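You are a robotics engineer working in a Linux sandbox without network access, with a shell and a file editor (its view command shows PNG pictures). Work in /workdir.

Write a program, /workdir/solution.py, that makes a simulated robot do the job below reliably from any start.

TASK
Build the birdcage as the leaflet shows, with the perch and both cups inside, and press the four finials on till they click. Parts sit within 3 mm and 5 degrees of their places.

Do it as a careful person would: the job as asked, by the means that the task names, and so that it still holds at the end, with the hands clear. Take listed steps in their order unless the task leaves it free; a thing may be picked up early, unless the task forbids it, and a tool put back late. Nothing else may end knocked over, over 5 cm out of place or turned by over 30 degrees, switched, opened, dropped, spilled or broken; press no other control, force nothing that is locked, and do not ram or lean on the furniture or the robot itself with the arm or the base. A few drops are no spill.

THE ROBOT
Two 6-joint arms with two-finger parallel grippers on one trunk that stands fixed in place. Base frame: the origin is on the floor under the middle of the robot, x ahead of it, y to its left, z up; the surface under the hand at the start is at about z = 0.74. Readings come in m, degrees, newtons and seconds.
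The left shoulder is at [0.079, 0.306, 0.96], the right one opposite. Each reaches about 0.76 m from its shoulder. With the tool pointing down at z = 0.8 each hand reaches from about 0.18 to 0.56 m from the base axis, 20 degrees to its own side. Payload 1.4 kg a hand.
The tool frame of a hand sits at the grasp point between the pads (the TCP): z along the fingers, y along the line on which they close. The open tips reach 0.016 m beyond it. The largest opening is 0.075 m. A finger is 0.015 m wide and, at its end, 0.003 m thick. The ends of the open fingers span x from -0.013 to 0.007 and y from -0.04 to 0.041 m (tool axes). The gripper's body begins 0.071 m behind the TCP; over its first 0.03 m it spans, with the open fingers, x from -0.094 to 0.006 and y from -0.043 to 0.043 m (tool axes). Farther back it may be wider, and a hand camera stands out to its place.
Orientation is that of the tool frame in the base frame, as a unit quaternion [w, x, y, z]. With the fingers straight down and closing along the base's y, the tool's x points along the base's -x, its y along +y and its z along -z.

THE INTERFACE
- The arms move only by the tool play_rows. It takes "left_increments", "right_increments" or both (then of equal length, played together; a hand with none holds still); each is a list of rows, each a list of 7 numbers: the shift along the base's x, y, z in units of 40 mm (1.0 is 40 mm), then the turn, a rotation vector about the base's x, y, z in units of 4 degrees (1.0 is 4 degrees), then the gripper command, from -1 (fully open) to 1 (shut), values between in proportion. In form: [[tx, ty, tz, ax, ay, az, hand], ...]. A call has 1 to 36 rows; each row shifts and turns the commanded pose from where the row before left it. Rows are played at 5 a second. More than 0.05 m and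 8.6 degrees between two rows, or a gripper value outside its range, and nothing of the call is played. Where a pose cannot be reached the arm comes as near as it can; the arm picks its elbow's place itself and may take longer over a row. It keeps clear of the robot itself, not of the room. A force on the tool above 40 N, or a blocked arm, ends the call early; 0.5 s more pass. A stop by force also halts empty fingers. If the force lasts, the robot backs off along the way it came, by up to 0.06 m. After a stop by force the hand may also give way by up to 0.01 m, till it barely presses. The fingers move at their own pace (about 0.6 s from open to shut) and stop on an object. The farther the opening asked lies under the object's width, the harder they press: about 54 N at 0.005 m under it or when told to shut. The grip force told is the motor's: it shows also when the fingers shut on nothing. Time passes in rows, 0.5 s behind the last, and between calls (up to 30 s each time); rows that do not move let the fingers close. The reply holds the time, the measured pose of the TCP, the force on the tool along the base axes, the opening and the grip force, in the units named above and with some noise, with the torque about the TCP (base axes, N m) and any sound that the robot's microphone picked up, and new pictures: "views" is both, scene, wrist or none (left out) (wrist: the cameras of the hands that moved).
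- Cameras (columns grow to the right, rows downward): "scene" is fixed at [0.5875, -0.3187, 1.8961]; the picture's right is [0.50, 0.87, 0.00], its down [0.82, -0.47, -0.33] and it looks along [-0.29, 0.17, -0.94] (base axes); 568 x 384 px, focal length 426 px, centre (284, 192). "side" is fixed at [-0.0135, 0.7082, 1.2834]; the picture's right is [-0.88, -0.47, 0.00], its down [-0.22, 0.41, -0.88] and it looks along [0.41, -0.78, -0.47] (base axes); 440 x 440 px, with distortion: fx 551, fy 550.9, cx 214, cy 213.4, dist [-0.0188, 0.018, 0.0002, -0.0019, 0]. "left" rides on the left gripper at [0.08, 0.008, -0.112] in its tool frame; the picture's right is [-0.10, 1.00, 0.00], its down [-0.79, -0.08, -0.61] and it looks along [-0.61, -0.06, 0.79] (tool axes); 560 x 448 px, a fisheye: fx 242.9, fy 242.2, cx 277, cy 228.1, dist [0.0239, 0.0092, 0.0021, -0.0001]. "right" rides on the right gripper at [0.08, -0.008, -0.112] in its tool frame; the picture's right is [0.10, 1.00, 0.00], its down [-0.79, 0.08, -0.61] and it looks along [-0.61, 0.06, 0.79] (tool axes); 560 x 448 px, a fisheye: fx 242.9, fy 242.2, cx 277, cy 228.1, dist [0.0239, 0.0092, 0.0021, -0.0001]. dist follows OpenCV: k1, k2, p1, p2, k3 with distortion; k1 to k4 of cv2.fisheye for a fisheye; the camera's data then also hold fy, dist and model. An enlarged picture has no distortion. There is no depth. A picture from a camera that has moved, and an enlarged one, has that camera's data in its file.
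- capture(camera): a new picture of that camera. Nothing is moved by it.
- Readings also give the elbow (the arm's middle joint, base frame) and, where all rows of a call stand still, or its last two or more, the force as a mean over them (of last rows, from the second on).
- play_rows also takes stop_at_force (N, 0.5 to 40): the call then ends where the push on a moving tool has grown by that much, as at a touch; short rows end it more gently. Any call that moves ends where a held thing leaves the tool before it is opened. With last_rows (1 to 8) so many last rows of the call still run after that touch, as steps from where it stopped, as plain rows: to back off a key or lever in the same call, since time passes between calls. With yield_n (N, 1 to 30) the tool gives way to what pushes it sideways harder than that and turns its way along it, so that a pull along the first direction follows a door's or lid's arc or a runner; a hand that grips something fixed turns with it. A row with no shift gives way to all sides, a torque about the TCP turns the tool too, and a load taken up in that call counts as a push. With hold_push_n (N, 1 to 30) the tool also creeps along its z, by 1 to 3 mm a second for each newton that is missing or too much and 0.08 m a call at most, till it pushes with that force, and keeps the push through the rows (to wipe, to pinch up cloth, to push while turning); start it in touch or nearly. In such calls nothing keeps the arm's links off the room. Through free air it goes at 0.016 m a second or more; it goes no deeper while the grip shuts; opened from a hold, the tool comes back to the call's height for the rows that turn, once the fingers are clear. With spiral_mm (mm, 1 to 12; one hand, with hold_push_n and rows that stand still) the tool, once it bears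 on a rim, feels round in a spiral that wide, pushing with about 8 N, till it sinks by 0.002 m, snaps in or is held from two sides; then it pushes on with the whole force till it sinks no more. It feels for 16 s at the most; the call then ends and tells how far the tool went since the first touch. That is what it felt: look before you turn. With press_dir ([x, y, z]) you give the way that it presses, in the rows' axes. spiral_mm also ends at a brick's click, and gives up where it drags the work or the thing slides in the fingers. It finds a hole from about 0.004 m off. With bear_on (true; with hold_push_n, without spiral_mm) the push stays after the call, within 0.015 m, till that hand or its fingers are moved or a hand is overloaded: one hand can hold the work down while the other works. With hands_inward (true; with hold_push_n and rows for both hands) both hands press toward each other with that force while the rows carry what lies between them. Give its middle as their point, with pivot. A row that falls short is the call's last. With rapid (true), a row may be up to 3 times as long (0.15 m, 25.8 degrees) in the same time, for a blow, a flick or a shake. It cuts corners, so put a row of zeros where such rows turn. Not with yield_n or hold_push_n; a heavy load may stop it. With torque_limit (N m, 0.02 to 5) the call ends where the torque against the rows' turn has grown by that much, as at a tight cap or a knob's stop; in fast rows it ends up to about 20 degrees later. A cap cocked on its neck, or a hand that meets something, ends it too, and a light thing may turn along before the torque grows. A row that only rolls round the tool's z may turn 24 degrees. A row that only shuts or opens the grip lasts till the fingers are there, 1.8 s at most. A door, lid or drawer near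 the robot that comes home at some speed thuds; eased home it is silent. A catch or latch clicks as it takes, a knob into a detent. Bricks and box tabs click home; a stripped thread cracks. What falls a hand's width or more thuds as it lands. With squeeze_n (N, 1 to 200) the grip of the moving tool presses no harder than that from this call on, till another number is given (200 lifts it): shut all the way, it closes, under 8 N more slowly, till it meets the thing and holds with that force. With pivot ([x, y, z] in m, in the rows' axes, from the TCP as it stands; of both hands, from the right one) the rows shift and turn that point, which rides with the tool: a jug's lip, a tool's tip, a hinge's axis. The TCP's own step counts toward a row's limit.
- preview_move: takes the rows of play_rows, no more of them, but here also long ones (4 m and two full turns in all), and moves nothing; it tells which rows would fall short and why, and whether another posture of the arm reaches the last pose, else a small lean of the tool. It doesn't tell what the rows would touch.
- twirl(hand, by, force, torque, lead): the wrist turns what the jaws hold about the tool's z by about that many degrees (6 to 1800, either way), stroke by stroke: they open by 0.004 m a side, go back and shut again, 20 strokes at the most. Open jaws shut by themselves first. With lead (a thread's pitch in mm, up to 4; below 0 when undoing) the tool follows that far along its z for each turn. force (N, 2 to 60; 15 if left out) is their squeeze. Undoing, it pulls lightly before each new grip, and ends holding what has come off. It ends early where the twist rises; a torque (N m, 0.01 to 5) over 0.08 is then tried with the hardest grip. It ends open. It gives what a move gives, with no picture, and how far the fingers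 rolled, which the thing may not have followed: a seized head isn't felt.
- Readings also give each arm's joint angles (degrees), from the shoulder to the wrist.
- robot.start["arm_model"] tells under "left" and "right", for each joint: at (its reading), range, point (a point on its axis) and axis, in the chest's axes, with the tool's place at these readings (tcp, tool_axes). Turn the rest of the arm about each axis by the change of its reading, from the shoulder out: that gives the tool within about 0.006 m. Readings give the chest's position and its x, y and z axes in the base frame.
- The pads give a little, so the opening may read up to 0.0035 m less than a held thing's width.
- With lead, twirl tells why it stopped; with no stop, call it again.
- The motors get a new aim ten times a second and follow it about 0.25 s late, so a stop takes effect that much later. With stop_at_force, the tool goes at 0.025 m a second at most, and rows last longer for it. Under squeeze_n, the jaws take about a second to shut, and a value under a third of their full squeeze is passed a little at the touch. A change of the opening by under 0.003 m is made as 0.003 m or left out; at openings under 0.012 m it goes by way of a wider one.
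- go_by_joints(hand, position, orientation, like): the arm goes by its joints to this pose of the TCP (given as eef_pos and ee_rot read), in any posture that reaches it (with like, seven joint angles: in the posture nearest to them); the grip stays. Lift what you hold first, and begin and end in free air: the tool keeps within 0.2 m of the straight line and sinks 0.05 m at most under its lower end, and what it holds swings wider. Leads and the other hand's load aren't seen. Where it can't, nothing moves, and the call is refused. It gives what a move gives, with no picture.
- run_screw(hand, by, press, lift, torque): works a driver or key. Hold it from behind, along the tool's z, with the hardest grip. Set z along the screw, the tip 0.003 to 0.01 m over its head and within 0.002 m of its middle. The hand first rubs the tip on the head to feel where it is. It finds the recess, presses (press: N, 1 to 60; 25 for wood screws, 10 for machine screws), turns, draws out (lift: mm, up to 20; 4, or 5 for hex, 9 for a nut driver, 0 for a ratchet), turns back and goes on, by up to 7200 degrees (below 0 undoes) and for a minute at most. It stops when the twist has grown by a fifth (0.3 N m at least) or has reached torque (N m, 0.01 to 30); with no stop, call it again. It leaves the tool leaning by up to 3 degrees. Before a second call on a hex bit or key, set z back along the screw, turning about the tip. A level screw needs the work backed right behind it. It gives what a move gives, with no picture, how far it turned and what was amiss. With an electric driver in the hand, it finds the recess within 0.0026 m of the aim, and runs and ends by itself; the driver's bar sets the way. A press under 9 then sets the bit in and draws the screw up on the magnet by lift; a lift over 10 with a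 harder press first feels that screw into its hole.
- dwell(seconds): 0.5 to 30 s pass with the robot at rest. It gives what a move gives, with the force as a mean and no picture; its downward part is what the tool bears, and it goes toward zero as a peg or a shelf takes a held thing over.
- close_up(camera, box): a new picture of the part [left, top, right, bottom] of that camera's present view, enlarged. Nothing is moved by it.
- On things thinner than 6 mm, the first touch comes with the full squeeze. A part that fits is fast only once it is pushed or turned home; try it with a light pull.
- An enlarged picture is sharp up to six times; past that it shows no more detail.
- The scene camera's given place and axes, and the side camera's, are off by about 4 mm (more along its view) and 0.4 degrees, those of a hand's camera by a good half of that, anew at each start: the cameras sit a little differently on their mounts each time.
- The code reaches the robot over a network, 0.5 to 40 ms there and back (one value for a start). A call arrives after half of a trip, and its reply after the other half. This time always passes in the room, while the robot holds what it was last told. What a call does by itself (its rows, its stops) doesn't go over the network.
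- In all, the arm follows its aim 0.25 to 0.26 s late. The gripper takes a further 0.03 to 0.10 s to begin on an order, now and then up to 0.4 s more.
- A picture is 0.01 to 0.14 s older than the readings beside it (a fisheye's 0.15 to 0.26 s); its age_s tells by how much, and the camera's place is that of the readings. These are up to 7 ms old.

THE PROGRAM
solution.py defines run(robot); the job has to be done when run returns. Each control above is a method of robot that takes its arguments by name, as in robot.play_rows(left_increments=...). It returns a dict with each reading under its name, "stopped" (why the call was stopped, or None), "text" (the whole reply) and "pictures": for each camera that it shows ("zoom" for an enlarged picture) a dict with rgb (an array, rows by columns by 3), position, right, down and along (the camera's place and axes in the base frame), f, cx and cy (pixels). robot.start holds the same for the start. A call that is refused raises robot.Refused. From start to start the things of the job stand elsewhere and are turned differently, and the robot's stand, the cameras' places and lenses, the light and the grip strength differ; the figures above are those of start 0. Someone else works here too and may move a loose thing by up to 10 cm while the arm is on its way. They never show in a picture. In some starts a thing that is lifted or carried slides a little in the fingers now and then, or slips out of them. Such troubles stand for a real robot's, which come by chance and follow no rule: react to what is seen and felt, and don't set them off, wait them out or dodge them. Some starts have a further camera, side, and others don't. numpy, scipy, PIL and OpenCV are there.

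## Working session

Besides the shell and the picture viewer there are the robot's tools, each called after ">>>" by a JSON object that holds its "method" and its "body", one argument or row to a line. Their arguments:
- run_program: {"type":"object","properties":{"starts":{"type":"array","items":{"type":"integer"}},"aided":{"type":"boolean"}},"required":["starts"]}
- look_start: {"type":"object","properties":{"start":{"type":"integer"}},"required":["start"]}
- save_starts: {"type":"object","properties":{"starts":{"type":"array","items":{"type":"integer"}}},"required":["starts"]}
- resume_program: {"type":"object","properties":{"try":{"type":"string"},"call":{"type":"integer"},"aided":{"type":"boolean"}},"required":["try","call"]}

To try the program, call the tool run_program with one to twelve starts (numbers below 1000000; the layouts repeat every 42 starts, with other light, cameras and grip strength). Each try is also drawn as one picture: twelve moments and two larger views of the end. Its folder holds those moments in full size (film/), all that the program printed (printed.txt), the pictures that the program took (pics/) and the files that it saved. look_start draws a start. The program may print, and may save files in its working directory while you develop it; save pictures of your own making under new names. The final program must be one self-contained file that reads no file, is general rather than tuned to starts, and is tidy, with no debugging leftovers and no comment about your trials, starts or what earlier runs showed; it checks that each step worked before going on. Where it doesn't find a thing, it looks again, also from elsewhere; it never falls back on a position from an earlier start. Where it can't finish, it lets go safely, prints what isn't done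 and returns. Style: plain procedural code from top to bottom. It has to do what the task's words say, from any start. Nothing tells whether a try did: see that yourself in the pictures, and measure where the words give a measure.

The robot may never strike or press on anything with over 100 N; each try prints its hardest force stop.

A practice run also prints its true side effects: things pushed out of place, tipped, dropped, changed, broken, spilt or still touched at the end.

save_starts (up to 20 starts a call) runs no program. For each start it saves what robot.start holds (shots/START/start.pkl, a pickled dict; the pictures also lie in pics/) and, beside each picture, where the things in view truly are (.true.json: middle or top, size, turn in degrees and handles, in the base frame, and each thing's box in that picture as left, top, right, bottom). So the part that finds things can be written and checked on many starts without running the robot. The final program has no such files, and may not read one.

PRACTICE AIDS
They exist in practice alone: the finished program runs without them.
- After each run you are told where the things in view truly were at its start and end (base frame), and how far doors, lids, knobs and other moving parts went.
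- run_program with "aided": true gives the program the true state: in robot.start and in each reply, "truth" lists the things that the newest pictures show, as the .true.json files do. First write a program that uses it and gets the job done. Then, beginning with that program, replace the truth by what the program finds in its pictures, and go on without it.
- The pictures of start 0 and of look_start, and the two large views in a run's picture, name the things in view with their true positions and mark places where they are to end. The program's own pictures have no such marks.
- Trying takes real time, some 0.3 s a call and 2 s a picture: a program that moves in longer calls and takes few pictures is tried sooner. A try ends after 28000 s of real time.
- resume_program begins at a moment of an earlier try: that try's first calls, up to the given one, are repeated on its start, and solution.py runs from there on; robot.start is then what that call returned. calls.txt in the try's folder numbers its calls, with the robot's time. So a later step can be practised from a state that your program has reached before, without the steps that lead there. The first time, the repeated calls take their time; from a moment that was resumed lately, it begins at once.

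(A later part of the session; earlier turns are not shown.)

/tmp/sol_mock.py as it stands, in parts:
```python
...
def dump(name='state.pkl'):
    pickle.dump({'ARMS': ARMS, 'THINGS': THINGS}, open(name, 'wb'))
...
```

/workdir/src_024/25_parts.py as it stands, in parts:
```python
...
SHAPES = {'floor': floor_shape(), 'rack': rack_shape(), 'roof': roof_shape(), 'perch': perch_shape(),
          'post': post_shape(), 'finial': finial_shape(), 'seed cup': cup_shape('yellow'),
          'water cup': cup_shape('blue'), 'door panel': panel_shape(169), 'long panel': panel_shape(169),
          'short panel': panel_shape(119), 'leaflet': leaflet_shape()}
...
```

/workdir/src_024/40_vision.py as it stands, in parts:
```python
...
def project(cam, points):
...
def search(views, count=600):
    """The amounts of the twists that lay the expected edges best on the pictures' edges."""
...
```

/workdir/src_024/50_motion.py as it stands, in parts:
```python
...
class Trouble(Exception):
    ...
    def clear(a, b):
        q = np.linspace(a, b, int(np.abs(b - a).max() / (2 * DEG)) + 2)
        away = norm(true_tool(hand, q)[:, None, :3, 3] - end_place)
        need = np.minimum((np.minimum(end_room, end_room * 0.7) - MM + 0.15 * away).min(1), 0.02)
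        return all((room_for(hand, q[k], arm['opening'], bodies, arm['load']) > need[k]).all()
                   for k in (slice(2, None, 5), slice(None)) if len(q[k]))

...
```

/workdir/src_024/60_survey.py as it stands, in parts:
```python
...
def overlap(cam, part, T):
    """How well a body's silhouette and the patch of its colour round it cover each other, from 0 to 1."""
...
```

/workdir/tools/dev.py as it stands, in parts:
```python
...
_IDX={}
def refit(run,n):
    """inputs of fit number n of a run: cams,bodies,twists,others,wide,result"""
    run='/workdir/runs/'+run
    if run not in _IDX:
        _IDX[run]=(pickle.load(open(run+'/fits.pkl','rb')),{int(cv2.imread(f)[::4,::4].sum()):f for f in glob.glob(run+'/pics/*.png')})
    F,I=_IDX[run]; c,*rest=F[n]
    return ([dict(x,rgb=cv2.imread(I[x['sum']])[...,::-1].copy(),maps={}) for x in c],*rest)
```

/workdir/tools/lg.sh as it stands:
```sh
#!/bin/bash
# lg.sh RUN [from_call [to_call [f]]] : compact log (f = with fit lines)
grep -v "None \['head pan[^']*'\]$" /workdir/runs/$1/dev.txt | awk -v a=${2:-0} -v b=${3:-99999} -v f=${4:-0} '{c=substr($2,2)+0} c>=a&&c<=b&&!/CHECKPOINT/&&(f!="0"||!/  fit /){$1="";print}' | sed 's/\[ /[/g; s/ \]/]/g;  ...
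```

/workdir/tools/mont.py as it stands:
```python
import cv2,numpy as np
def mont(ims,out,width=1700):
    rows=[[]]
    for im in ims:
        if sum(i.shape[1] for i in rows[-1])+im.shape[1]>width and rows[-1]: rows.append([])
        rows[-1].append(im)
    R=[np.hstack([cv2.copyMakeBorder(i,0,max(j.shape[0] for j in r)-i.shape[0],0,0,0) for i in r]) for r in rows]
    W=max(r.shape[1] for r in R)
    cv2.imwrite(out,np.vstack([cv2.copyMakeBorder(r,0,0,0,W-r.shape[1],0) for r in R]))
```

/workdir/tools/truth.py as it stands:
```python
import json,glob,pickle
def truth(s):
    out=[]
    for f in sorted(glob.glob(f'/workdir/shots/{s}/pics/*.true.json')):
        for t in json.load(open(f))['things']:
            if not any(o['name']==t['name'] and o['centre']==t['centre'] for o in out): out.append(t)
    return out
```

View /workdir/my/t.png

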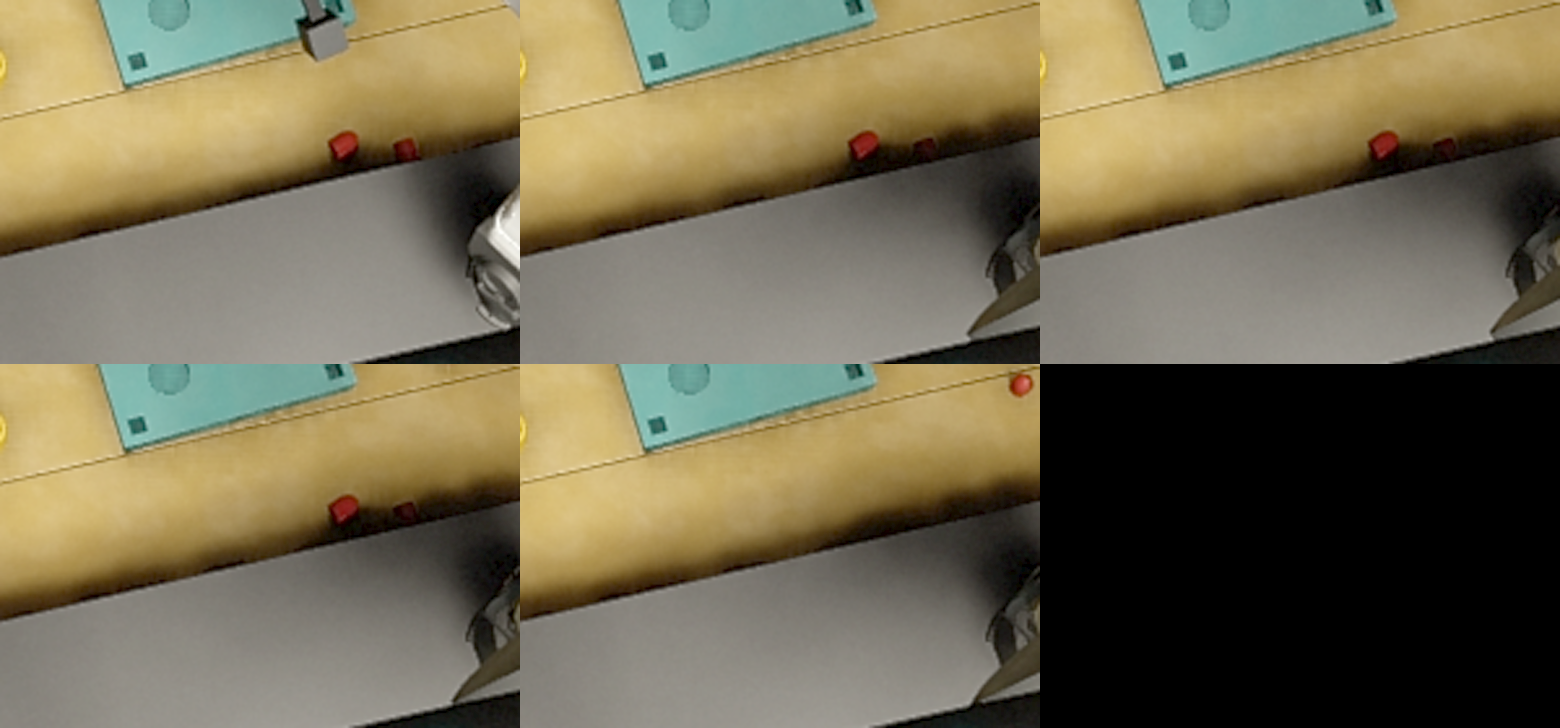

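```bash
cd /workdir; tools/lg.sh 024_start107 160 960 f | grep -E "examine<spot|TAKE finial 4|finial 4 \[" | awk '{s=0; for(i=1;i<=NF;i++) if($i=="share") s=$(i+1)+0; if(s>=.5||s==0) print}' | cut -c1-100 | tail -42; cat tools/dev.py | head -60
```

```text
#183 TAKE finial 4 left 1.82 [-7 67 52 62 -3 37]>[39 26 129 25 -3 -42] to [280 449 749]/-90
#196 fit 328 examine<spot ['finial'] x1 share .69 n 65 [2.4 -6.5 1] [0 0 .2]
#197 fit 335 examine<spot ['finial'] x1 share .65 n 70 [3 -8.2 -5.4] [0 0 -3]
#198 fit 342 examine<spot ['finial'] x1 share .82 n 77 [6.9 4.3 2.1] [0 0 -2.9]
#199 fit 349 examine<spot ['finial'] x1 share .61 n 72 [-7.1 5.6 -3.3] [0 0 .9]
#203 fit 361 examine<spot ['finial'] x1 share .55 n 57 [-3.1 15.8 .9] [0 0 -15.3]
#208 fit 382 examine<spot ['finial'] x1 share .61 n 57 [9.8 -3.6 -8.3] [0 -0 -5.9]
#208 fit 384 examine<spot ['finial'] x1 share .93 n 46 [8.1 .9 -2] [0 0 3.6]
#209 fit 391 examine<spot ['finial'] x1 share .91 n 48 [-9.9 -2.5 -1.2] [0 0 -3.1]
#215 fit 411 examine<spot ['finial'] x1 share .50 n 83 [-.9 2.1 .1] [-0 -0 -21.1]
#215 fit 412 examine<spot ['finial'] x1 share .50 n 93 [-1 -6.3 -.6] [0 0 -1.1]
#216 fit 413 examine<spot ['finial'] x1 share .00 n 0 [0 0 0] [0 0 0]
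#216 fit 414 examine<spot ['finial'] x1 share .00 n 0 [0 0 0] [-0 -0 0]
#216 fit 415 examine<spot ['finial'] x1 share .00 n 0 [0 0 0] [0 0 -0]
#216 fit 416 examine<spot ['finial'] x1 share .00 n 0 [0 0 0] [0 0 0]
#216 fit 417 examine<spot ['finial'] x1 share .00 n 0 [0 0 0] [0 0 0]
#216 fit 418 examine<spot ['finial'] x1 share .00 n 0 [0 0 0] [-0 -0 -0]
#217 fit 420 examine<spot ['finial'] x1 share .50 n 78 [2.6 -6.3 -.3] [0 -0 8.2]
#217 fit 422 examine<spot ['finial'] x1 share .54 n 83 [1.9 -7 0] [0 -0 -19.9]
#217 fit 425 examine<spot ['finial'] x1 share .59 n 83 [1.5 -1.1 0] [-0 -0 -18.5]
#217 fit 426 examine<spot ['finial'] x1 share .52 n 93 [1.4 -7.1 -.1] [0 0 .1]
#218 TAKE finial 4 right 2.71 [-12 27 146 -14 -48 60]>[-69 47 106 48 20 47] to [240 -520 742]/60
#912 TAKE finial 4 right 3.88 [-38 24 133 6 16 -45]>[43 39 67 52 6 -16] to [416 45 902]/150
#918 fit 1003 examine<spot ['finial'] x1 share .00 n 0 [0 0 0] [0 0 0]
#918 fit 1009 examine<spot ['finial'] x1 share .86 n 23 [-9.8 4.7 -.1] [0 0 .1]
#918 TAKE finial 4 right 3.88 [20 53 80 40 22 -68]>[43 39 67 52 6 -16] to [416 45 902]/150
#924 fit 1017 examine<spot ['finial'] x1 share .00 n 0 [0 0 0] [0 0 0]
#924 fit 1023 examine<spot ['finial'] x1 share .86 n 23 [-9.8 4.7 -.1] [0 0 -.2]
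#924 TAKE finial 4 right 3.29 [22 44 100 10 10 -20]>[42 34 76 42 8 -16] to [416 45 902]/-165
#931 fit 1031 examine<spot ['finial'] x1 share .00 n 0 [0 0 0] [0 0 0]
#931 fit 1037 examine<spot ['finial'] x1 share .86 n 23 [-9.8 4.7 -.1] [0 0 -0]
#931 TAKE finial 4 left 3.16 [-36 67 58 25 -38 43]>[-24 23 96 39 -43 57] to [416 45 902]/-180
#937 fit 1045 examine<spot ['finial'] x1 share .00 n 0 [0 0 0] [0 0 0]
#937 fit 1047 examine<spot ['finial'] x1 share .00 n 0 [0 0 0] [0 0 0]
#937 fit 1051 examine<spot ['finial'] x1 share .85 n 23 [-9.8 4.7 -.1] [0 0 -0]
#937 TAKE finial 4 right 3.08 [20 53 80 40 22 -68]>[43 39 67 52 6 -16] to [416 45 902]/150
#943 fit 1059 examine<spot ['finial'] x1 share .00 n 0 [0 0 0] [0 0 0]
#943 fit 1065 examine<spot ['finial'] x1 share .86 n 23 [-9.8 4.7 -.1] [0 0 -.1]
#943 TAKE finial 4 right 2.50 [22 44 100 10 10 -20]>[42 34 76 42 8 -16] to [416 45 902]/-165
#950 fit 1073 examine<spot ['finial'] x1 share .00 n 0 [0 0 0] [0 0 0]
#950 fit 1079 examine<spot ['finial'] x1 share .85 n 23 [-9.8 4.7 -.1] [0 0 -.1]
#950 TAKE finial 4 left 2.48 [-36 68 57 25 -38 44]>[-24 23 96 39 -43 57] to [416 45 902]/-180
import glob,sys,pickle,time,json,os
sys.path.insert(0,'/workdir/tools')
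for f in sorted(glob.glob('/workdir/src/*.py')): exec(compile(open(f).read(),f,'exec'))
from mont import mont
from truth import truth
np.set_printoptions(precision=4,suppress=True,linewidth=200)
def draw(cam,bodies,others=(),scale=1,im=None,col=(255,0,255),meas=False):
    if im is None: im=cv2.resize(cam['rgb'][...,::-1].copy(),None,fx=scale,fy=scale,interpolation=cv2.INTER_CUBIC)
    e=expected_edges(cam,list(bodies),list(others)+cam.get('screens',[]),np.eye(6))
    if not len(e['pixels']): return im
    o,c=measure(cam,e,2)
    for p,oo,cc in zip(e['pixels'],o,c):
        k=col if not meas else ((0,255,0) if abs(oo)<.9 and cc>.4 else (0,0,255))
        x,y=((p+.5)*scale-.5).round().astype(int); im[max(y,0):y+1+(scale>1),max(x,0):x+1+(scale>1)]=k
    return im
_IDX={}
def refit(run,n):
    """inputs of fit number n of a run: cams,bodies,twists,others,wide,result"""
    run='/workdir/runs/'+run
    if run not in _IDX:
        _IDX[run]=(pickle.load(open(run+'/fits.pkl','rb')),{int(cv2.imread(f)[::4,::4].sum()):f for f in glob.glob(run+'/pics/*.png')})
    F,I=_IDX[run]; c,*rest=F[n]
    return ([dict(x,rgb=cv2.imread(I[x['sum']])[...,::-1].copy(),maps={}) for x in c],*rest)
```

```bash
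cd /workdir; cat src/40_vision* src/15_colours.py
```

```text
# ---------------------------------------------------------------- pictures

def camera(picture):
    """A picture with its camera's pose as a matrix."""
    T = np.eye(4)
    u, _, v = np.linalg.svd(np.array([picture['right'], picture['down'], picture['along']]).T)
    T[:3, :3], T[:3, 3] = u @ v, picture['position']
    return dict(picture, T=T, fy=picture.get('fy', picture['f']), model=picture.get('model'), maps={})


def bend(cam, theta):
    return theta * (1 + sum(k * theta ** (2 * i + 2) for i, k in enumerate(cam['dist'])))


def project(cam, points):
    p = (np.asarray(points) - cam['T'][:3, 3]) @ cam['T'][:3, :3]
    if cam['model'] == 'fisheye':
        r = np.hypot(p[..., 0], p[..., 1]) + 1e-12
        xy = p[..., :2] * (bend(cam, np.arctan2(r, p[..., 2])) / r)[..., None]
    else:
        xy = p[..., :2] / np.maximum(p[..., 2:], 1e-4)
    return xy * [cam['f'], cam['fy']] + [cam['cx'] - 0.5, cam['cy'] - 0.5]


def ray(cam, pixels):
    xy = (np.asarray(pixels, float) - [cam['cx'] - 0.5, cam['cy'] - 0.5]) / [cam['f'], cam['fy']]
    r = norm(xy)[..., None] + 1e-12
    theta = np.arctan(r)
    if cam['model'] == 'fisheye':
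        theta = r
        for _ in range(6):
            theta = theta * r / bend(cam, theta)
    return np.concatenate([xy / r * np.sin(theta), np.cos(theta)], -1) @ cam['T'][:3, :3].T


def on_level(cam, pixels, z):
    d = ray(cam, pixels)
    return cam['T'][:3, 3] + d * (z - cam['T'][2, 3]) / np.minimum(d[..., 2:], -1e-6)


def in_frame(cam, pixels, border=3):
    rows, columns = cam['rgb'].shape[:2]
    inside = (pixels > border).all(-1) & (pixels < [columns - 1 - border, rows - 1 - border]).all(-1)
    if cam['model'] == 'fisheye':
        inside &= norm(pixels - [cam['cx'], cam['cy']]) < 272 - border
    return inside


def colour_map(cam, colour):
    """How well each pixel fits a material's colour, from 0 to 1."""
    if colour not in cam['maps']:
        if 'hsv' not in cam['maps']:
            smooth = cv2.GaussianBlur(cam['rgb'].astype(np.float32), (0, 0), 0.8)
            cam['maps']['hsv'] = cv2.cvtColor(smooth / 255, cv2.COLOR_RGB2HSV)
        hue, saturation, value = cv2.split(cam['maps']['hsv'])
        middle, width, soft, least, most, darkest, brightest = HUES[colour]
        like = np.clip((width - np.abs(wrap(hue - middle, 360))) / soft + 1, 0, 1)
        like *= np.clip(np.minimum(saturation - least, most - saturation) / 0.1 + 1, 0, 1)
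        like *= np.clip(np.minimum(value / darkest, brightest / (value + 1e-3)) * 2 - 1, 0, 1)
        cam['maps'][colour] = like.astype(np.float32)
    return cam['maps'][colour]


def toned(cam):
    """The picture on a scale that gives edges in the shade their due."""
    if 'toned' not in cam['maps']:
        cam['maps']['toned'] = cv2.GaussianBlur(np.sqrt(cam['rgb'].astype(np.float32) + 6), (0, 0), 0.7)
    return cam['maps']['toned']


def sample(image, pixels):
    flat = pixels.reshape(len(pixels), -1, 2).astype(np.float32)
    values = cv2.remap(image, flat[..., 0], flat[..., 1], cv2.INTER_LINEAR, borderMode=cv2.BORDER_REPLICATE)
    return values.reshape(pixels.shape[:-1] + image.shape[2:])


# ---------------------------------------------------------------- fitting shapes to pictures

def hidden(eye, points, bodies, grow=-0.25 * MM):
    """Which points the bodies, as (shape, pose), hide from the eye."""
    result = np.zeros(len(points), bool)
    for part, T in bodies:
        back = inv(T)
        start = apply(back, eye)
        way = apply(back, points) - start
        length2 = (way * way).sum(1)
        for s in part['solids']:
            to = s['middle'] - start
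            along = np.clip(way @ to / length2, 0, 1)
            near = np.nonzero((norm(along[:, None] * way - to) < s['radius'] + abs(grow)) & ~result)[0]
            if len(near):
                height = s['planes'][:, :3] @ start + s['planes'][:, 3] - grow - part.get('blur', 0)
                rate = way[near] @ s['planes'][:, :3].T
                t = -height / np.where(np.abs(rate) < 1e-12, 1e-12, rate)
                first = np.where(rate < 0, t, 0).max(1)
                last = np.where(rate >= 0, t, 1).min(1)
                result[near] = (first < last) & (first < 1) & (first > 0)
    return result


def outline_points(eye, part, T):
    """Points of a body's edges that face the eye: place, tangent, way into the material, colour."""
    e = apply(inv(T), eye)
    p, tangent, n1, n2, colour = np.split(part['edges'], [3, 6, 9, 12], 1)
    view = unit(e - p)
    f1, f2 = (view * n1).sum(1), (view * n2).sum(1)
    front, back = np.where((f1 > f2)[:, None], n1, n2), np.where((f1 > f2)[:, None], n2, n1)
    inward = -unit(back - front * (back * front).sum(1, keepdims=True))
    blunt = (n1 * n2).sum(1) > 0.8      # such an edge shows only as an outline
    rows = [np.c_[p, tangent, inward, colour][np.where(blunt, f1 * f2 < 0, np.maximum(f1, f2) > 0.08)]]
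    middle, axis, r, nr, nz, colour = np.split(part['turned'], [3, 6, 7, 8, 9], 1)
    height = ((e - middle) * axis).sum(1, keepdims=True)
    across = e - middle - height * axis
    cosine = (r - nz * height / np.maximum(nr, 1e-6)) / (norm(across)[:, None] + 1e-9)
    sine = np.sqrt(np.maximum(1 - cosine ** 2, 0))
    for sign in (1, -1):
        out = unit(across) * cosine + np.cross(axis, unit(across)) * sine * sign
        p, normal = middle + r * out, nr * out + nz * axis
        rows.append(np.c_[p, unit(np.cross(normal, e - p)), -normal, colour][sine[:, 0] > 0.1])
    rows = np.vstack(rows)
    rows[:, :3] = apply(T, rows[:, :3])
    rows[:, 3:6], rows[:, 6:9] = rows[:, 3:6] @ T[:3, :3].T, rows[:, 6:9] @ T[:3, :3].T
    return rows


def expected_edges(cam, bodies, others, twists):
    """Where a picture should show the bodies' edges, and how the twists would move them."""
    eye = cam['T'][:3, 3]
    rows = np.vstack([outline_points(eye, part, T) for part, T in bodies])
    rows = rows[in_frame(cam, project(cam, rows[:, :3]))]
    rows = rows[~hidden(eye, rows[:, :3], bodies + others)]
    p = rows[:, :3]
    pixels = project(cam, p)
    slope = np.stack([project(cam, p + 1e-5 * a) - pixels for a in (X, Y, Z)], -1) / 1e-5
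    along = np.einsum('nij,nj->ni', slope, rows[:, 3:6])
    across = unit(along)[:, ::-1] * [1, -1]
    across *= np.sign(np.einsum('nij,nj,ni->n', slope, rows[:, 6:9], across) + 1e-12)[:, None]
    motion = twists[None, :, :3] + np.cross(twists[None, :, 3:], p[:, None])
    keep = norm(along) > 0.2 * np.linalg.norm(slope, axis=(1, 2))
    return {'pixels': pixels[keep], 'across': across[keep], 'colour': rows[keep, 9].astype(int),
            'moves': np.einsum('nij,nmj->nim', slope, motion)[keep]}


def edge_maps(cam, colour, level):
    """For 16 directions, how strong an edge with this colour on its inner side lies near each spot."""
    key = (colour, level)
    if key not in cam['maps']:
        if level == 0:
            gx, gy = (cv2.Sobel(toned(cam), cv2.CV_32F, *d, scale=0.125) for d in ((1, 0), (0, 1)))
            xx, xy, yy = (gx * gx).sum(-1), (gx * gy).sum(-1), (gy * gy).sum(-1)
            total, like, maps = xx + yy + 1e-9, colour_map(cam, COLOURS[colour]), []
            broad = np.sqrt(sum((cv2.GaussianBlur(g, (0, 0), 2.5) ** 2).sum(-1) for g in (gx, gy)))
            sharp = np.maximum(np.sqrt(total) - broad, 0) * 1.5
            strength = sharp ** 2 / (sharp ** 2 + FAINT ** 2)
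            for c, s in zip(np.cos(np.arange(16) * np.pi / 8), np.sin(np.arange(16) * np.pi / 8)):
                share = (c * c * xx + 2 * c * s * xy + s * s * yy) / total
                inner = np.roll(like, (-round(2 * s), -round(2 * c)), (0, 1))
                outer = np.roll(like, (round(2 * s), round(2 * c)), (0, 1))
                share *= share
                maps.append(cv2.convertScaleAbs(strength * share * share * (0.1 + inner * (0.9 - 0.3 * outer)),
                                                alpha=FULL_EDGE))
        else:
            finer = edge_maps(cam, colour, level - 1)
            maps = [cv2.dilate(m, np.ones((2, 2)), anchor=(0, 0))[::2, ::2].copy() for m in finer['sharp']]
        soft = [cv2.scaleAdd(m, 0.3, cv2.GaussianBlur(cv2.dilate(m, np.ones((3, 3))), (0, 0), 0.8)) for m in maps]
        cam['maps'][key] = {'sharp': maps, 'soft': np.array(soft)}
    return cam['maps'][key]


def match(cam, e, pick, guesses, level):
    """For each guess of the twists' amounts, how many of the picked edges then lie on the picture's."""
    score = np.zeros(len(guesses))
    for colour in np.unique(e['colour'][pick]):
        k = pick[e['colour'][pick] == colour]
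        maps = edge_maps(cam, colour, level)['soft']
        bins = np.round(np.arctan2(e['across'][k, 1], e['across'][k, 0]) / (np.pi / 8)).astype(int) % 16
        u, v = (np.clip((e['pixels'][k, i] + 0.5 + guesses @ e['moves'][k, i].T) / 2 ** level,
                        0, maps.shape[2 - i] - 1).astype(int) for i in (0, 1))
        score += maps[bins, v, u].sum(1) / FULL_EDGE
    return score


def search(views, count=600):
    """The amounts of the twists that lay the expected edges best on the pictures' edges."""
    picks = [RNG.permutation(len(e['pixels']))[:260] for _, e in views]
    moves = np.vstack([np.einsum('ni,nim->nm', e['across'][k], e['moves'][k]) for (_, e), k in zip(views, picks)])
    metric = moves.T @ moves / len(moves)
    size = len(metric)
    top = int(np.clip(np.log2(np.sqrt(np.trace(metric)) / 1.5 + 1e-9), 0, 4))
    guesses = np.vstack([np.zeros(size), RNG.normal(size=(3 * count, size)) * 1.2])
    for level in [top] + list(range(top, -1, -1)) + [0]:
        score = -0.004 * (guesses ** 2).sum(1)
        score += sum(match(cam, e, pick, guesses, level) for (cam, e), pick in zip(views, picks)) / len(moves)
        best = guesses[np.argsort(-score)[:count // 15]]
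        spread = np.linalg.cholesky(inv(metric * size / (1.3 * 2 ** level) ** 2 + 3 * np.eye(size)))
        steps = RNG.normal(size=(count, size)) @ spread.T * RNG.uniform(0.3, 1.2, (count, 1))
        guesses = np.vstack([best, best[(RNG.random(count) ** 2 * len(best)).astype(int)] + steps])
    return best[0]


def measure(cam, e, span):
    """How far across each expected edge the picture's edge lies (pixels), and how clear it is."""
    steps = np.arange(-span - 4, span + 4.1, 0.5)
    along = e['across'][:, ::-1] * [1, -1]
    spots = e['pixels'][:, None] + steps[:, None] * e['across'][:, None]
    profile = sum(sample(toned(cam), spots + k * along[:, None]) for k in (-2, -1, 0, 1, 2)) / 5
    slope = norm(profile[:, 2:] - profile[:, :-2])
    inner = np.zeros(spots.shape[:2])
    for colour in np.unique(e['colour']):
        k = e['colour'] == colour
        inner[k] = sample(colour_map(cam, COLOURS[colour]), spots[k] + 2 * e['across'][k, None])
    a, b, c = slope[:, 5:-7], slope[:, 6:-6], slope[:, 7:-5]
    sharp = np.maximum(b - np.minimum(slope[:, :-12], slope[:, 12:]), 0) * 1.2
    offset = steps[7:-7] + 0.25 * (a - c) / np.minimum(a - 2 * b + c, -1e-9)
    clear = ((b >= a) & (b > c)) * sharp ** 2 / (sharp ** 2 + FAINT ** 2) * (0.25 + 0.75 * inner[:, 7:-7])
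    pick = (clear * b ** 0.3 * np.exp(-(steps[7:-7] / span) ** 2)).argmax(1)
    rows = np.arange(len(pick))
    return np.clip(offset[rows, pick], -span - 1, span + 1), clear[rows, pick]


def fit(cams, bodies, twists, others=()):
    """Move the bodies together, along the twists, onto their edges in the pictures.

    Gives the motion, the share of the edges that were found, their number and what is still unsure."""
    amounts, size = np.zeros(len(twists)), len(twists)
    result = {'move': np.eye(4), 'share': 0.0, 'count': 0, 'unsure': twists, 'twist': np.zeros(6)}
    for span in (0, 0, 3, 2, 1.5, 1.5):        # two wide searches, then ever closer measurements
        move = twist(amounts @ twists)
        moved = [(part, move @ T) for part, T in bodies]
        views = [(cam, expected_edges(cam, moved, list(others) + cam.get('screens', []), twists)) for cam in cams]
        views = [(cam, e) for cam, e in views if len(e['pixels']) > 3]
        if sum(len(e['pixels']) for _, e in views) < 12:
            return result
        if span == 0:
            scale = 0.35 if amounts.any() else 1.0
            amounts = amounts + scale * search([(cam, dict(e, moves=e['moves'] * scale)) for cam, e in views])
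            continue
        offset, clear = np.hstack([measure(cam, e, span) for cam, e in views])
        moves = np.vstack([np.einsum('ni,nim->nm', e['across'], e['moves']) for _, e in views])
        step = np.zeros(size)
        for width in (span, span / 2, span / 3, span / 3):
            weight = clear / (1 + ((offset - moves @ step) / width) ** 2) ** 2 / PIXEL_NOISE ** 2
            information = (moves.T * weight) @ moves + np.eye(size)
            step = np.linalg.solve(information, moves.T @ (weight * offset) - amounts)
        amounts = amounts + step
    found = clear * (np.abs(offset - moves @ step) < 0.9)
    return {'move': twist(amounts @ twists), 'share': found.mean(), 'count': len(found), 'twist': amounts @ twists,
            'unsure': np.linalg.cholesky(inv(information)).T @ twists}


# ---------------------------------------------------------------- how the materials look

# Hue, its half width and soft rim (degrees); least and most saturation; least and most brightness.
HUES = {'teal': (176, 28, 14, 0.2, 1.0, 0.06, 9), 'red': (0, 12, 8, 0.5, 1.0, 0.06, 9),
        'blue': (228, 20, 12, 0.25, 1.0, 0.02, 9), 'yellow': (39, 11, 8, 0.62, 1.0, 0.1, 9),
        'wood': (27, 8, 6, 0.42, 1.0, 0.08, 9), 'cream': (45, 180, 1, 0.0, 0.42, 0.3, 9),
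        'brown': (14, 14, 8, 0.3, 0.8, 0.03, 0.7), 'black': (0, 180, 1, 0.0, 1.0, 0.001, 0.22),
        'tenon': (50, 35, 25, 0.22, 1.0, 0.06, 9)}      # wood in the light that the teal floor throws back
COLOURS = list(HUES)
FAINT = 0.12         # an edge of this slope counts half
FULL_EDGE = 190      # the value of a clear edge in the 8-bit edge maps
PIXEL_NOISE = 1.0
```

```bash
cd /workdir; cat > exp/spots.py <<'E'
exec(open('/workdir/tools/dev.py').read())
import re
rows=[]
for run in sorted(os.listdir('runs')):
    if run<'017' or not os.path.exists(f'runs/{run}/fits.pkl'): continue
    groups={}
    for l in open(f'runs/{run}/dev.txt'):
        m=re.search(r'#(\d+)\s+fit (\d+) examine<(spot|see_rest|forget_moved) \[\'(\w[\w ]*)\'',l)
        if m and m[4]=='finial': groups.setdefault((int(m[1]),m[3]),[]).append(int(m[2]))
    for (call,kind),ns in groups.items():
        best=None
        for n in ns:
            try: cams,bodies,tw,oth,*rest=refit(run,n)
            except Exception as e: continue
            f=rest[-1]; cam=cams[0]
            part=SHAPES['finial']; T=f['move']@bodies[0][1]
            c=overlap(cam,part,T)
            s=f['share']+2.5*c
            if best is None or s>best[0]:
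                px=project(cam,T[:3,3]); im=cv2.resize(cam['rgb'],(96,96),interpolation=cv2.INTER_AREA)
                best=(s,run,call,kind,f['share'],f['count'],c,T[:3,3],im,cam['T'][2,3]>1.7)
        if best: rows.append(best)
    _IDX.clear()
pickle.dump(rows,open('my/spots.pkl','wb'))
print(len(rows))
E
time python3 exp/spots.py
```

```text
769
real	2m7.553s
user	1m49.230s
sys	0m17.431s
```

```bash
cd /workdir; python3 - <<'E'
import pickle,numpy as np,cv2
R=[r for r in pickle.load(open('my/spots.pkl','rb')) if r[3]=='spot']
R=[r for r in R if max(r[4],r[6]-.3)>.3]
R.sort(key=lambda r:r[6])
print(len(R))
R=R[:150]
ims=[]
for r in R:
    im=(255*(r[8][...,::-1]/255.)**.7).astype(np.uint8)
    cv2.putText(im,'%.2f %.2f'%(r[4],r[6]),(1,12),0,.45,(255,255,255),1)
    cv2.putText(im,'%d %s'%(r[5],'S' if r[9] else 'H'),(1,92),0,.45,(255,255,0),1)
    ims.append(im)
while len(ims)%15: ims.append(ims[0]*0)
cv2.imwrite('my/t.png',np.vstack([np.hstack(ims[i:i+15]) for i in range(0,len(ims),15)]))
E
```

```text
150
```

View /workdir/my/t.png

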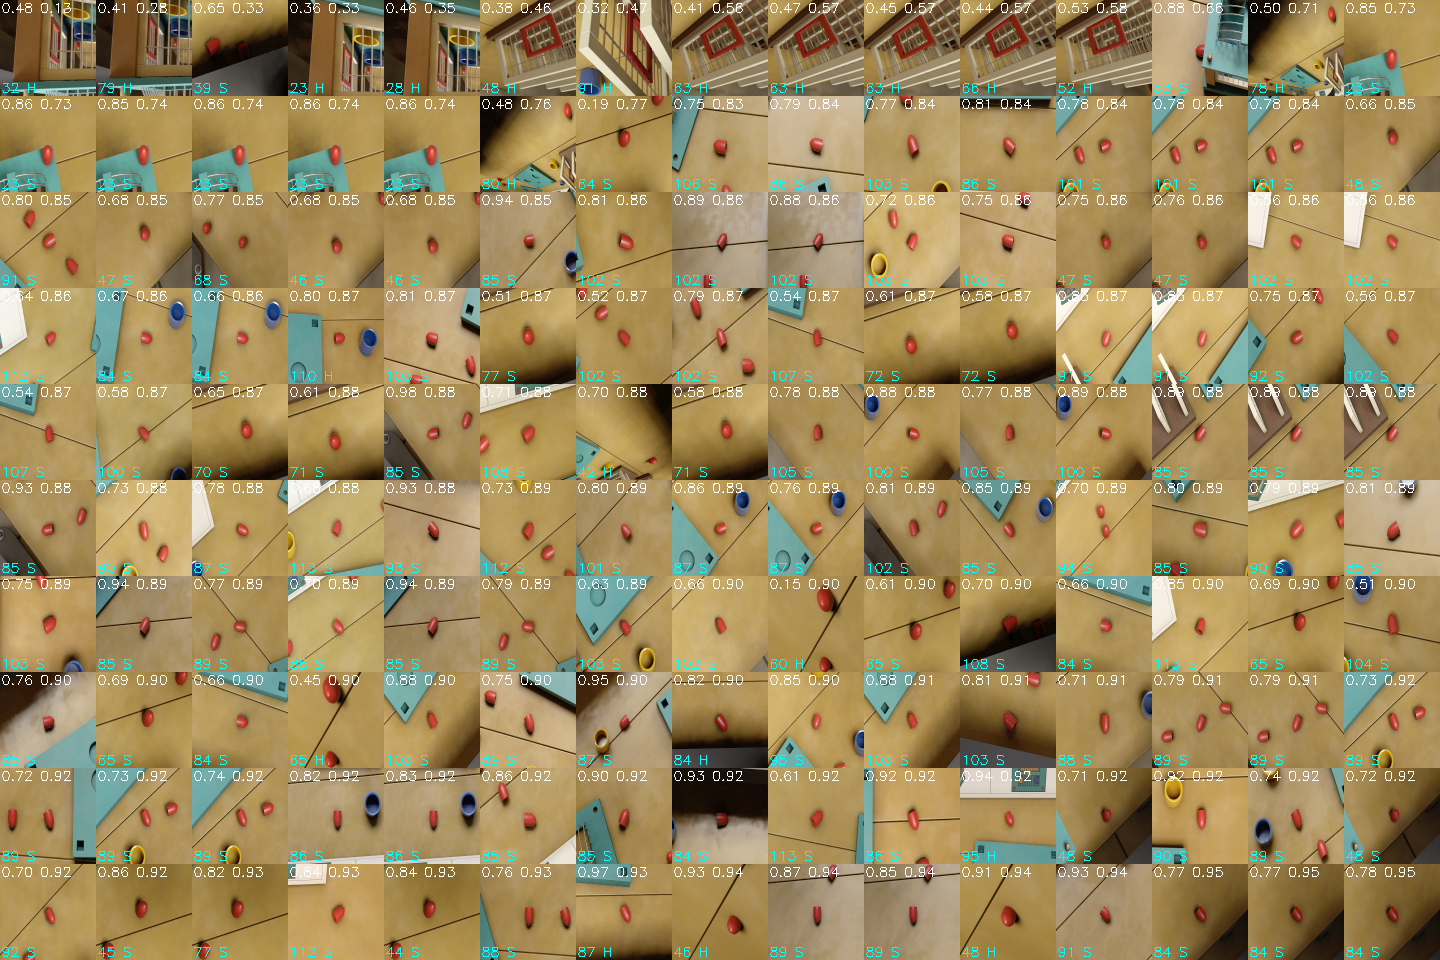

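```bash
cd /workdir; cat tools/ed.py tools/build.sh; cat tools/devtail.py; cat src/10_geometry.py | sed -n 1,84p
```

```text
import sys
def sub(f,a,b,n=1):
    f='/workdir/'+f; s=open(f).read()
    assert s.count(a)>=1,(f,a)
    assert n!=1 or s.count(a)==1,('multiple',f,a)
    open(f,'w').write(s.replace(a,b))
def func(f,name,new):
    """replace top-level function name by new text"""
    import re
    f='/workdir/'+f; s=open(f).read()
    m=re.search(r'^def %s\(.*?(?=^\S|\Z)'%name,s[:],re.S|re.M); a=m.start()
    m2=re.compile(r'^(?=\S)',re.M).search(s,a+1); b=m2.start() if m2 else len(s)
    open(f,'w').write(s[:a]+(new.strip('\n')+'\n\n\n' if new.strip() else '')+s[b:])
#!/bin/bash
# build.sh -> final solution.py ; build.sh dev [exp.py [RUN CALL]] -> with recorder (experiment's run, checkpoint embedded)
cd /workdir
if [ "$1" = dev ]; then cat src/*.py $2 tools/devtail.py > solution.py
  if [ -n "$3" ]; then echo "SAVED_AT = $4; SAVED = '$(base64 -w0 runs/$3/ck$4.pkl)'" >> solution.py; fi
else cat src/*.py | python3 -c "import sys;print(sys.stdin.read().rstrip())" > solution.py; fi
python3 -c "import ast;ast.parse(open('/workdir/solution.py').read())"; wc -l solution.py
# ---- development recorder (never part of the final program)
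import pickle, time, traceback, sys as _sys, os as _os
np.set_printoptions(precision=4, suppress=True, linewidth=220)
DEV = {'log': open('dev.txt', 'w'), 'n': 0, 'clock': 0, 'calls': 0, 'reply': None, 'moves': []}
def say(*a):
    print('%6.1f #%d' % (DEV['clock'], DEV['calls']), *a, file=DEV['log'], flush=True)
def off(A, B):
    return '%s %s' % (((A[:3, 3] - B[:3, 3]) / MM).round(1), (rotation_of(A @ inv(B)) / DEG).round(1))
class Rec:
    def __init__(s, r): s.r = r; s.start = r.start; s.Refused = r.Refused
    def __getattr__(s, k):
        def f(**kw):
            r = getattr(s.r, k)(**kw); DEV['calls'] += 1
            if 'clock' in r: DEV['clock'] = r['clock']; DEV['reply'] = r
            if r.get('truth'): DEV['truth'] = r['truth']
            t = r.get('text', '')
            extra = [l for l in t.split('\n') if l and not l.startswith(('clock', 'head pan', 'left_', 'right_', 'chest', 'stops so', 'left joints', 'right joints')) and k not in ('capture', 'close_up')]
            if 'left_force' in r: DEV['moves'].append((DEV['calls'], {h: (ARMS[h]['aim'].copy(), reading(r, h), r[h + '_force'], r[h + '_torque']) for h in ARMS}))
            if r.get('stopped') or extra: say('!!', k, r.get('stopped'), extra)
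            return r
        return f
_fit = fit
def fit(cams, bodies, twists, others=(), wide=True):
    f = _fit(cams, bodies, twists, others)
    DEV['n'] += 1
    DEV.setdefault('fits', {})[DEV['n']] = ([dict({k: v for k, v in c.items() if k not in ('rgb', 'maps')}, sum=int(c['rgb'][::4, ::4].sum())) for c in cams], list(bodies), twists, list(others), wide, f)
    moved = [(p, f['move'] @ T) for p, T in bodies]
    ims = []
    for cam in cams:
        im = cam['rgb'][..., ::-1].copy()
        e = expected_edges(cam, moved, list(others) + cam.get('screens', []), np.eye(6))
        if len(e['pixels']):
            o, c = measure(cam, e, 1.5)
            for p, oo, cc in zip(e['pixels'].round().astype(int), o, c):
                im[p[1], p[0]:p[0] + 1 + (cam['model'] != 'fisheye')] = im[p[1] + (cam['model'] != 'fisheye'), p[0]:p[0] + 1 + (cam['model'] != 'fisheye')] = (0, 255, 0) if abs(oo) < .9 and cc > .4 else (255, 0, 255)
        ims.append(cv2.copyMakeBorder(im, 0, 560 - im.shape[0], 0, 0, 0) if len(cams) > 1 else im)
    cv2.imwrite('f%04d.jpg' % DEV['n'], np.hstack(ims), [1, 93, cv2.IMWRITE_JPEG_SAMPLING_FACTOR, cv2.IMWRITE_JPEG_SAMPLING_FACTOR_444])
    kind = [k for k, v in SHAPES.items() if v is bodies[0][0]]
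    say('  fit %d %s<%s %s x%d share %.2f n %d' % (DEV['n'], _sys._getframe(1).f_code.co_name, _sys._getframe(2).f_code.co_name, kind, len(cams), f['share'], f['count']), off(moved[0][1], bodies[0][1]))
    return f
def dump(name='state.pkl'):
    pickle.dump({'ARMS': ARMS, 'THINGS': THINGS}, open(name, 'wb'))
def checkpoint(label=''):
    say('CHECKPOINT', label); NOTES['label'] = label
    pickle.dump({k: globals()[k] for k in ('ARMS', 'THINGS', 'PLACED', 'NOTES', 'FALLEN', 'SPOILT') if k in globals()}, open('ck%d.pkl' % DEV['calls'], 'wb'))
def restore():
    if 'SAVED' not in globals(): return False
    import base64
    DEV['calls'] = SAVED_AT
    for k, v in pickle.loads(base64.b64decode(SAVED)).items():
        globals()[k].clear(); (globals()[k].update if isinstance(v, (dict, set)) else globals()[k].extend)(v)
    return True
def show_things():
    for n, T in THINGS.items():
        if n not in IN_RACK: say(n, T[:3, 3].round(4), round(yaw_of(T) / DEG, 1))
_run = run
def run(robot):
    t = time.process_time()
    try: _run(Rec(robot))
    except Exception:
        say(traceback.format_exc()); print(traceback.format_exc()[-250:] if 'Trouble' not in traceback.format_exc()[-200:] else traceback.format_exc().split('\n')[-2], end=' ')
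    dump(); pickle.dump(DEV['moves'], open('moves.pkl', 'wb')); pickle.dump(DEV.get('fits'), open('fits.pkl', 'wb')); say('cpu', time.process_time() - t); print('clock', DEV['clock'], 'calls', DEV['calls'], 'cpu %.0f' % (time.process_time() - t))
def _short(v):
    if isinstance(v, dict) and 'grasp' in v:
        h = v['hand']; return '%s %s %.2f %s>%s' % (v['name'], h, v['score'], (posture(h, THINGS[v['name']] @ v['grasp']) / DEG).round() if v['name'] in THINGS else '', (posture(h, v['goal'] @ v['grasp']) / DEG).round())
    if isinstance(v, np.ndarray): return (v / MM).round(2) if v.ndim == 1 else '%s/%.0f' % ((v[:3, 3] / MM).round(), yaw_of(v) / DEG)
    if isinstance(v, float): return round(v / MM, 1)
    return v
def _log(name, before=None, after=None):
    f = globals()[name]
    def g(*a, **k):
        if before: before(*a)
        r = f(*a, **k)
        if after: after(r, *a)
        return r
    globals()[name] = g
_st = lambda h, pose, point=(0, 0, 0): (((apply(load_pose(h), point) - apply(THINGS['floor'] @ pose, point)) / MM).round(1), (rotation_of(load_pose(h) @ inv(THINGS['floor'] @ pose)) / DEG).round(1), 'F', ARMS[h]['force'])
_log('take', lambda r, p: say('TAKE', _short(p), 'to', _short(p['goal'])), lambda _, r, p: say('held', ARMS[p['hand']]['opening'], ARMS[p['hand']]['force']))
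_log('pull_floor', lambda r, p: say('PULL', p['hand'], p['way'], (posture(p['hand'], THINGS['floor'] @ p['hook']) / DEG).round()))
_log('work_place', None, lambda T: say('WORK', _short(T)))
_log('miss', None, lambda m, r, h, e, pose, point, post: say('miss', _short(m), post or '', *_st(h, pose, point)))
_log('feel_length', lambda r, h, pose, point: say('TOUCH', *_st(h, pose, point)))
_log('feel_in', None, lambda m, r, h, e, pose, point, post: say('IN', *_st(h, pose, point)))
_log('let_go', lambda r, h, T: say('LETGO', ARMS[h]['load'][0], off(load_pose(h), T), ARMS[h]['force']))
_log('check_seat', None, lambda ok, r, h, n: say('SITS', n))
_log('press_till_click', None, lambda c, r, h, s: say('CLICK True', 'height %.1f' % (height_over(h, s) / MM)))
_log('add_one', lambda r, names: checkpoint(names[0]))
_log('lay_floor', lambda *a: checkpoint('lay'))
_log('learn_arms', lambda r: show_things())
_log('see_rest', None, lambda T, r, h, n, T0: say('REST', n, T is not None and (off(T, T0), 'lies' if T[2, 2] < .7 else 'stands')))
_cl = see_load
def see_load(hand, *a):
    g = ARMS[hand]['gripped']; _cl(hand, *a)
    if norm((ARMS[hand]['gripped'] - g)[:3, 3]) > 3 * MM: say('SLID', ARMS[hand]['load'][0], off(load_pose(hand), true_tool(hand) @ g))
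_log('watch', None, lambda ok, r, h, s: say('WATCH', ok, (aimed(other(h)) / DEG).round(), 'eye', _short((inv(THINGS['floor'] @ s) @ true_tool(other(h)) @ ARMS[other(h)]['mount'])[:3, 3]).round()))
Trouble.__init__ = lambda s, m: say('TROUBLE', m)
_wake = wake
def wake(robot):
    if restore():
        for k in SKIP[:1 if NOTES['label'] == 'lay' else 3]: globals()[k] = lambda *a: None
    else: _wake(robot)
SKIP = ('learn_arms', 'lay_floor', 'work_place'); NOTES = {}
DROPS = globals().get('DROPS', {})      # name -> row of the next carry at which the fingers are opened (practice for the recovery)
_go = go
def go(robot, hand, path, step=0.035):
    arm = ARMS[hand]
    if arm['load'] and arm['load'][0] in DROPS and step == 0.03:
        name = arm['load'][0]; rows = paced(hand, [aimed(hand), *path], step); k = min(DROPS.pop(name), len(rows) - 1)
        rows = np.vstack([rows, [rows[-1]] * 4])[:k + 3]; out = []
        for i, T in enumerate(frames(hand, rows)[-1]):
            out.append([*(T[:3, 3] - arm['aim'][:3, 3]) / 0.04, *rotation_of(T @ inv(arm['aim'])) / (4 * DEG), 1.0 if i < k else 1 - 2 * (grip_of(name)['width'] + .008) / WIDEST]); arm['aim'] = T
        say('DROP', name, k, _short(true_tool(hand, rows[k]) @ arm['load'][1]))
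        take_readings(robot.play_rows(**{hand + '_increments': np.array(out).tolist()}))
        nudge(robot, hand, shift(0.02 * Z)); play(robot, hand, [aimed(hand)] * 3)
    _go(robot, hand, path, step)
_persist = persist
def persist(*a):
    try: return _persist(*a)
    except Trouble: raise
    except Exception:
        say('CRASH', traceback.format_exc()); print('CRASH', traceback.format_exc()[-250:]); raise
"""Build the birdcage of the leaflet with two arms, guided by models fitted to the pictures."""
import contextlib
import itertools

import cv2
import numpy as np
from scipy.spatial import ConvexHull
from scipy.spatial.transform import Rotation

MM = 0.001
DEG = np.pi / 180
TABLE = 0.74
X, Y, Z = np.eye(3)
RNG = np.random.default_rng(1)


# ---------------------------------------------------------------- geometry

def unit(v):
    return v / np.maximum(np.linalg.norm(v, axis=-1, keepdims=True), 1e-12)


def norm(v):
    return np.linalg.norm(v, axis=-1)


def turn(vector):
    """The pose that turns about the origin by a rotation vector."""
    T = np.eye(4)
    T[:3, :3] = cv2.Rodrigues(np.array(vector, float))[0]
    return T


def shift(*vector):
    T = np.eye(4)
    T[:3, 3] = np.ravel(vector)
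    return T


def about(point, vector):
    return shift(point) @ turn(vector) @ shift(-np.asarray(point))


def place(x, y, z, yaw=0.0):
    return shift(x, y, z) @ turn(yaw * Z)


def inv(T):
    return np.linalg.inv(T)


def apply(T, points):
    return np.asarray(points) @ T[:3, :3].T + T[:3, 3]


def rotation_of(T):
    return Rotation.from_matrix(T[:3, :3]).as_rotvec()


def yaw_of(T):
    return np.arctan2(T[1, 0] - T[0, 1], T[0, 0] + T[1, 1])


def angle(a, b):
    return np.arccos(np.clip(unit(a) @ unit(b), -1, 1))


def wrap(a, period=2 * np.pi):
    return (a + period / 2) % period - period / 2


def twist(vector):
    """The pose of a small motion (shift, turn about the base's origin)."""
    v, w = np.asarray(vector[:3]), np.asarray(vector[3:])
    return shift(v + np.cross(w, v) / 2 + np.cross(w, np.cross(w, v)) / 6) @ turn(w)


def freedom(T, shifts=(0, 0, 0), turns=(0, 0, 0)):
    """Twists along and about the axes of a frame, scaled by their spreads (mm, degrees)."""
    rows = [np.r_[T[:3, k] * s * MM, 0, 0, 0] for k, s in enumerate(shifts) if s]
    rows += [np.r_[np.cross(T[:3, 3], T[:3, k]), T[:3, k]] * s * DEG for k, s in enumerate(turns) if s]
    return np.array(rows).reshape(-1, 6)
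```

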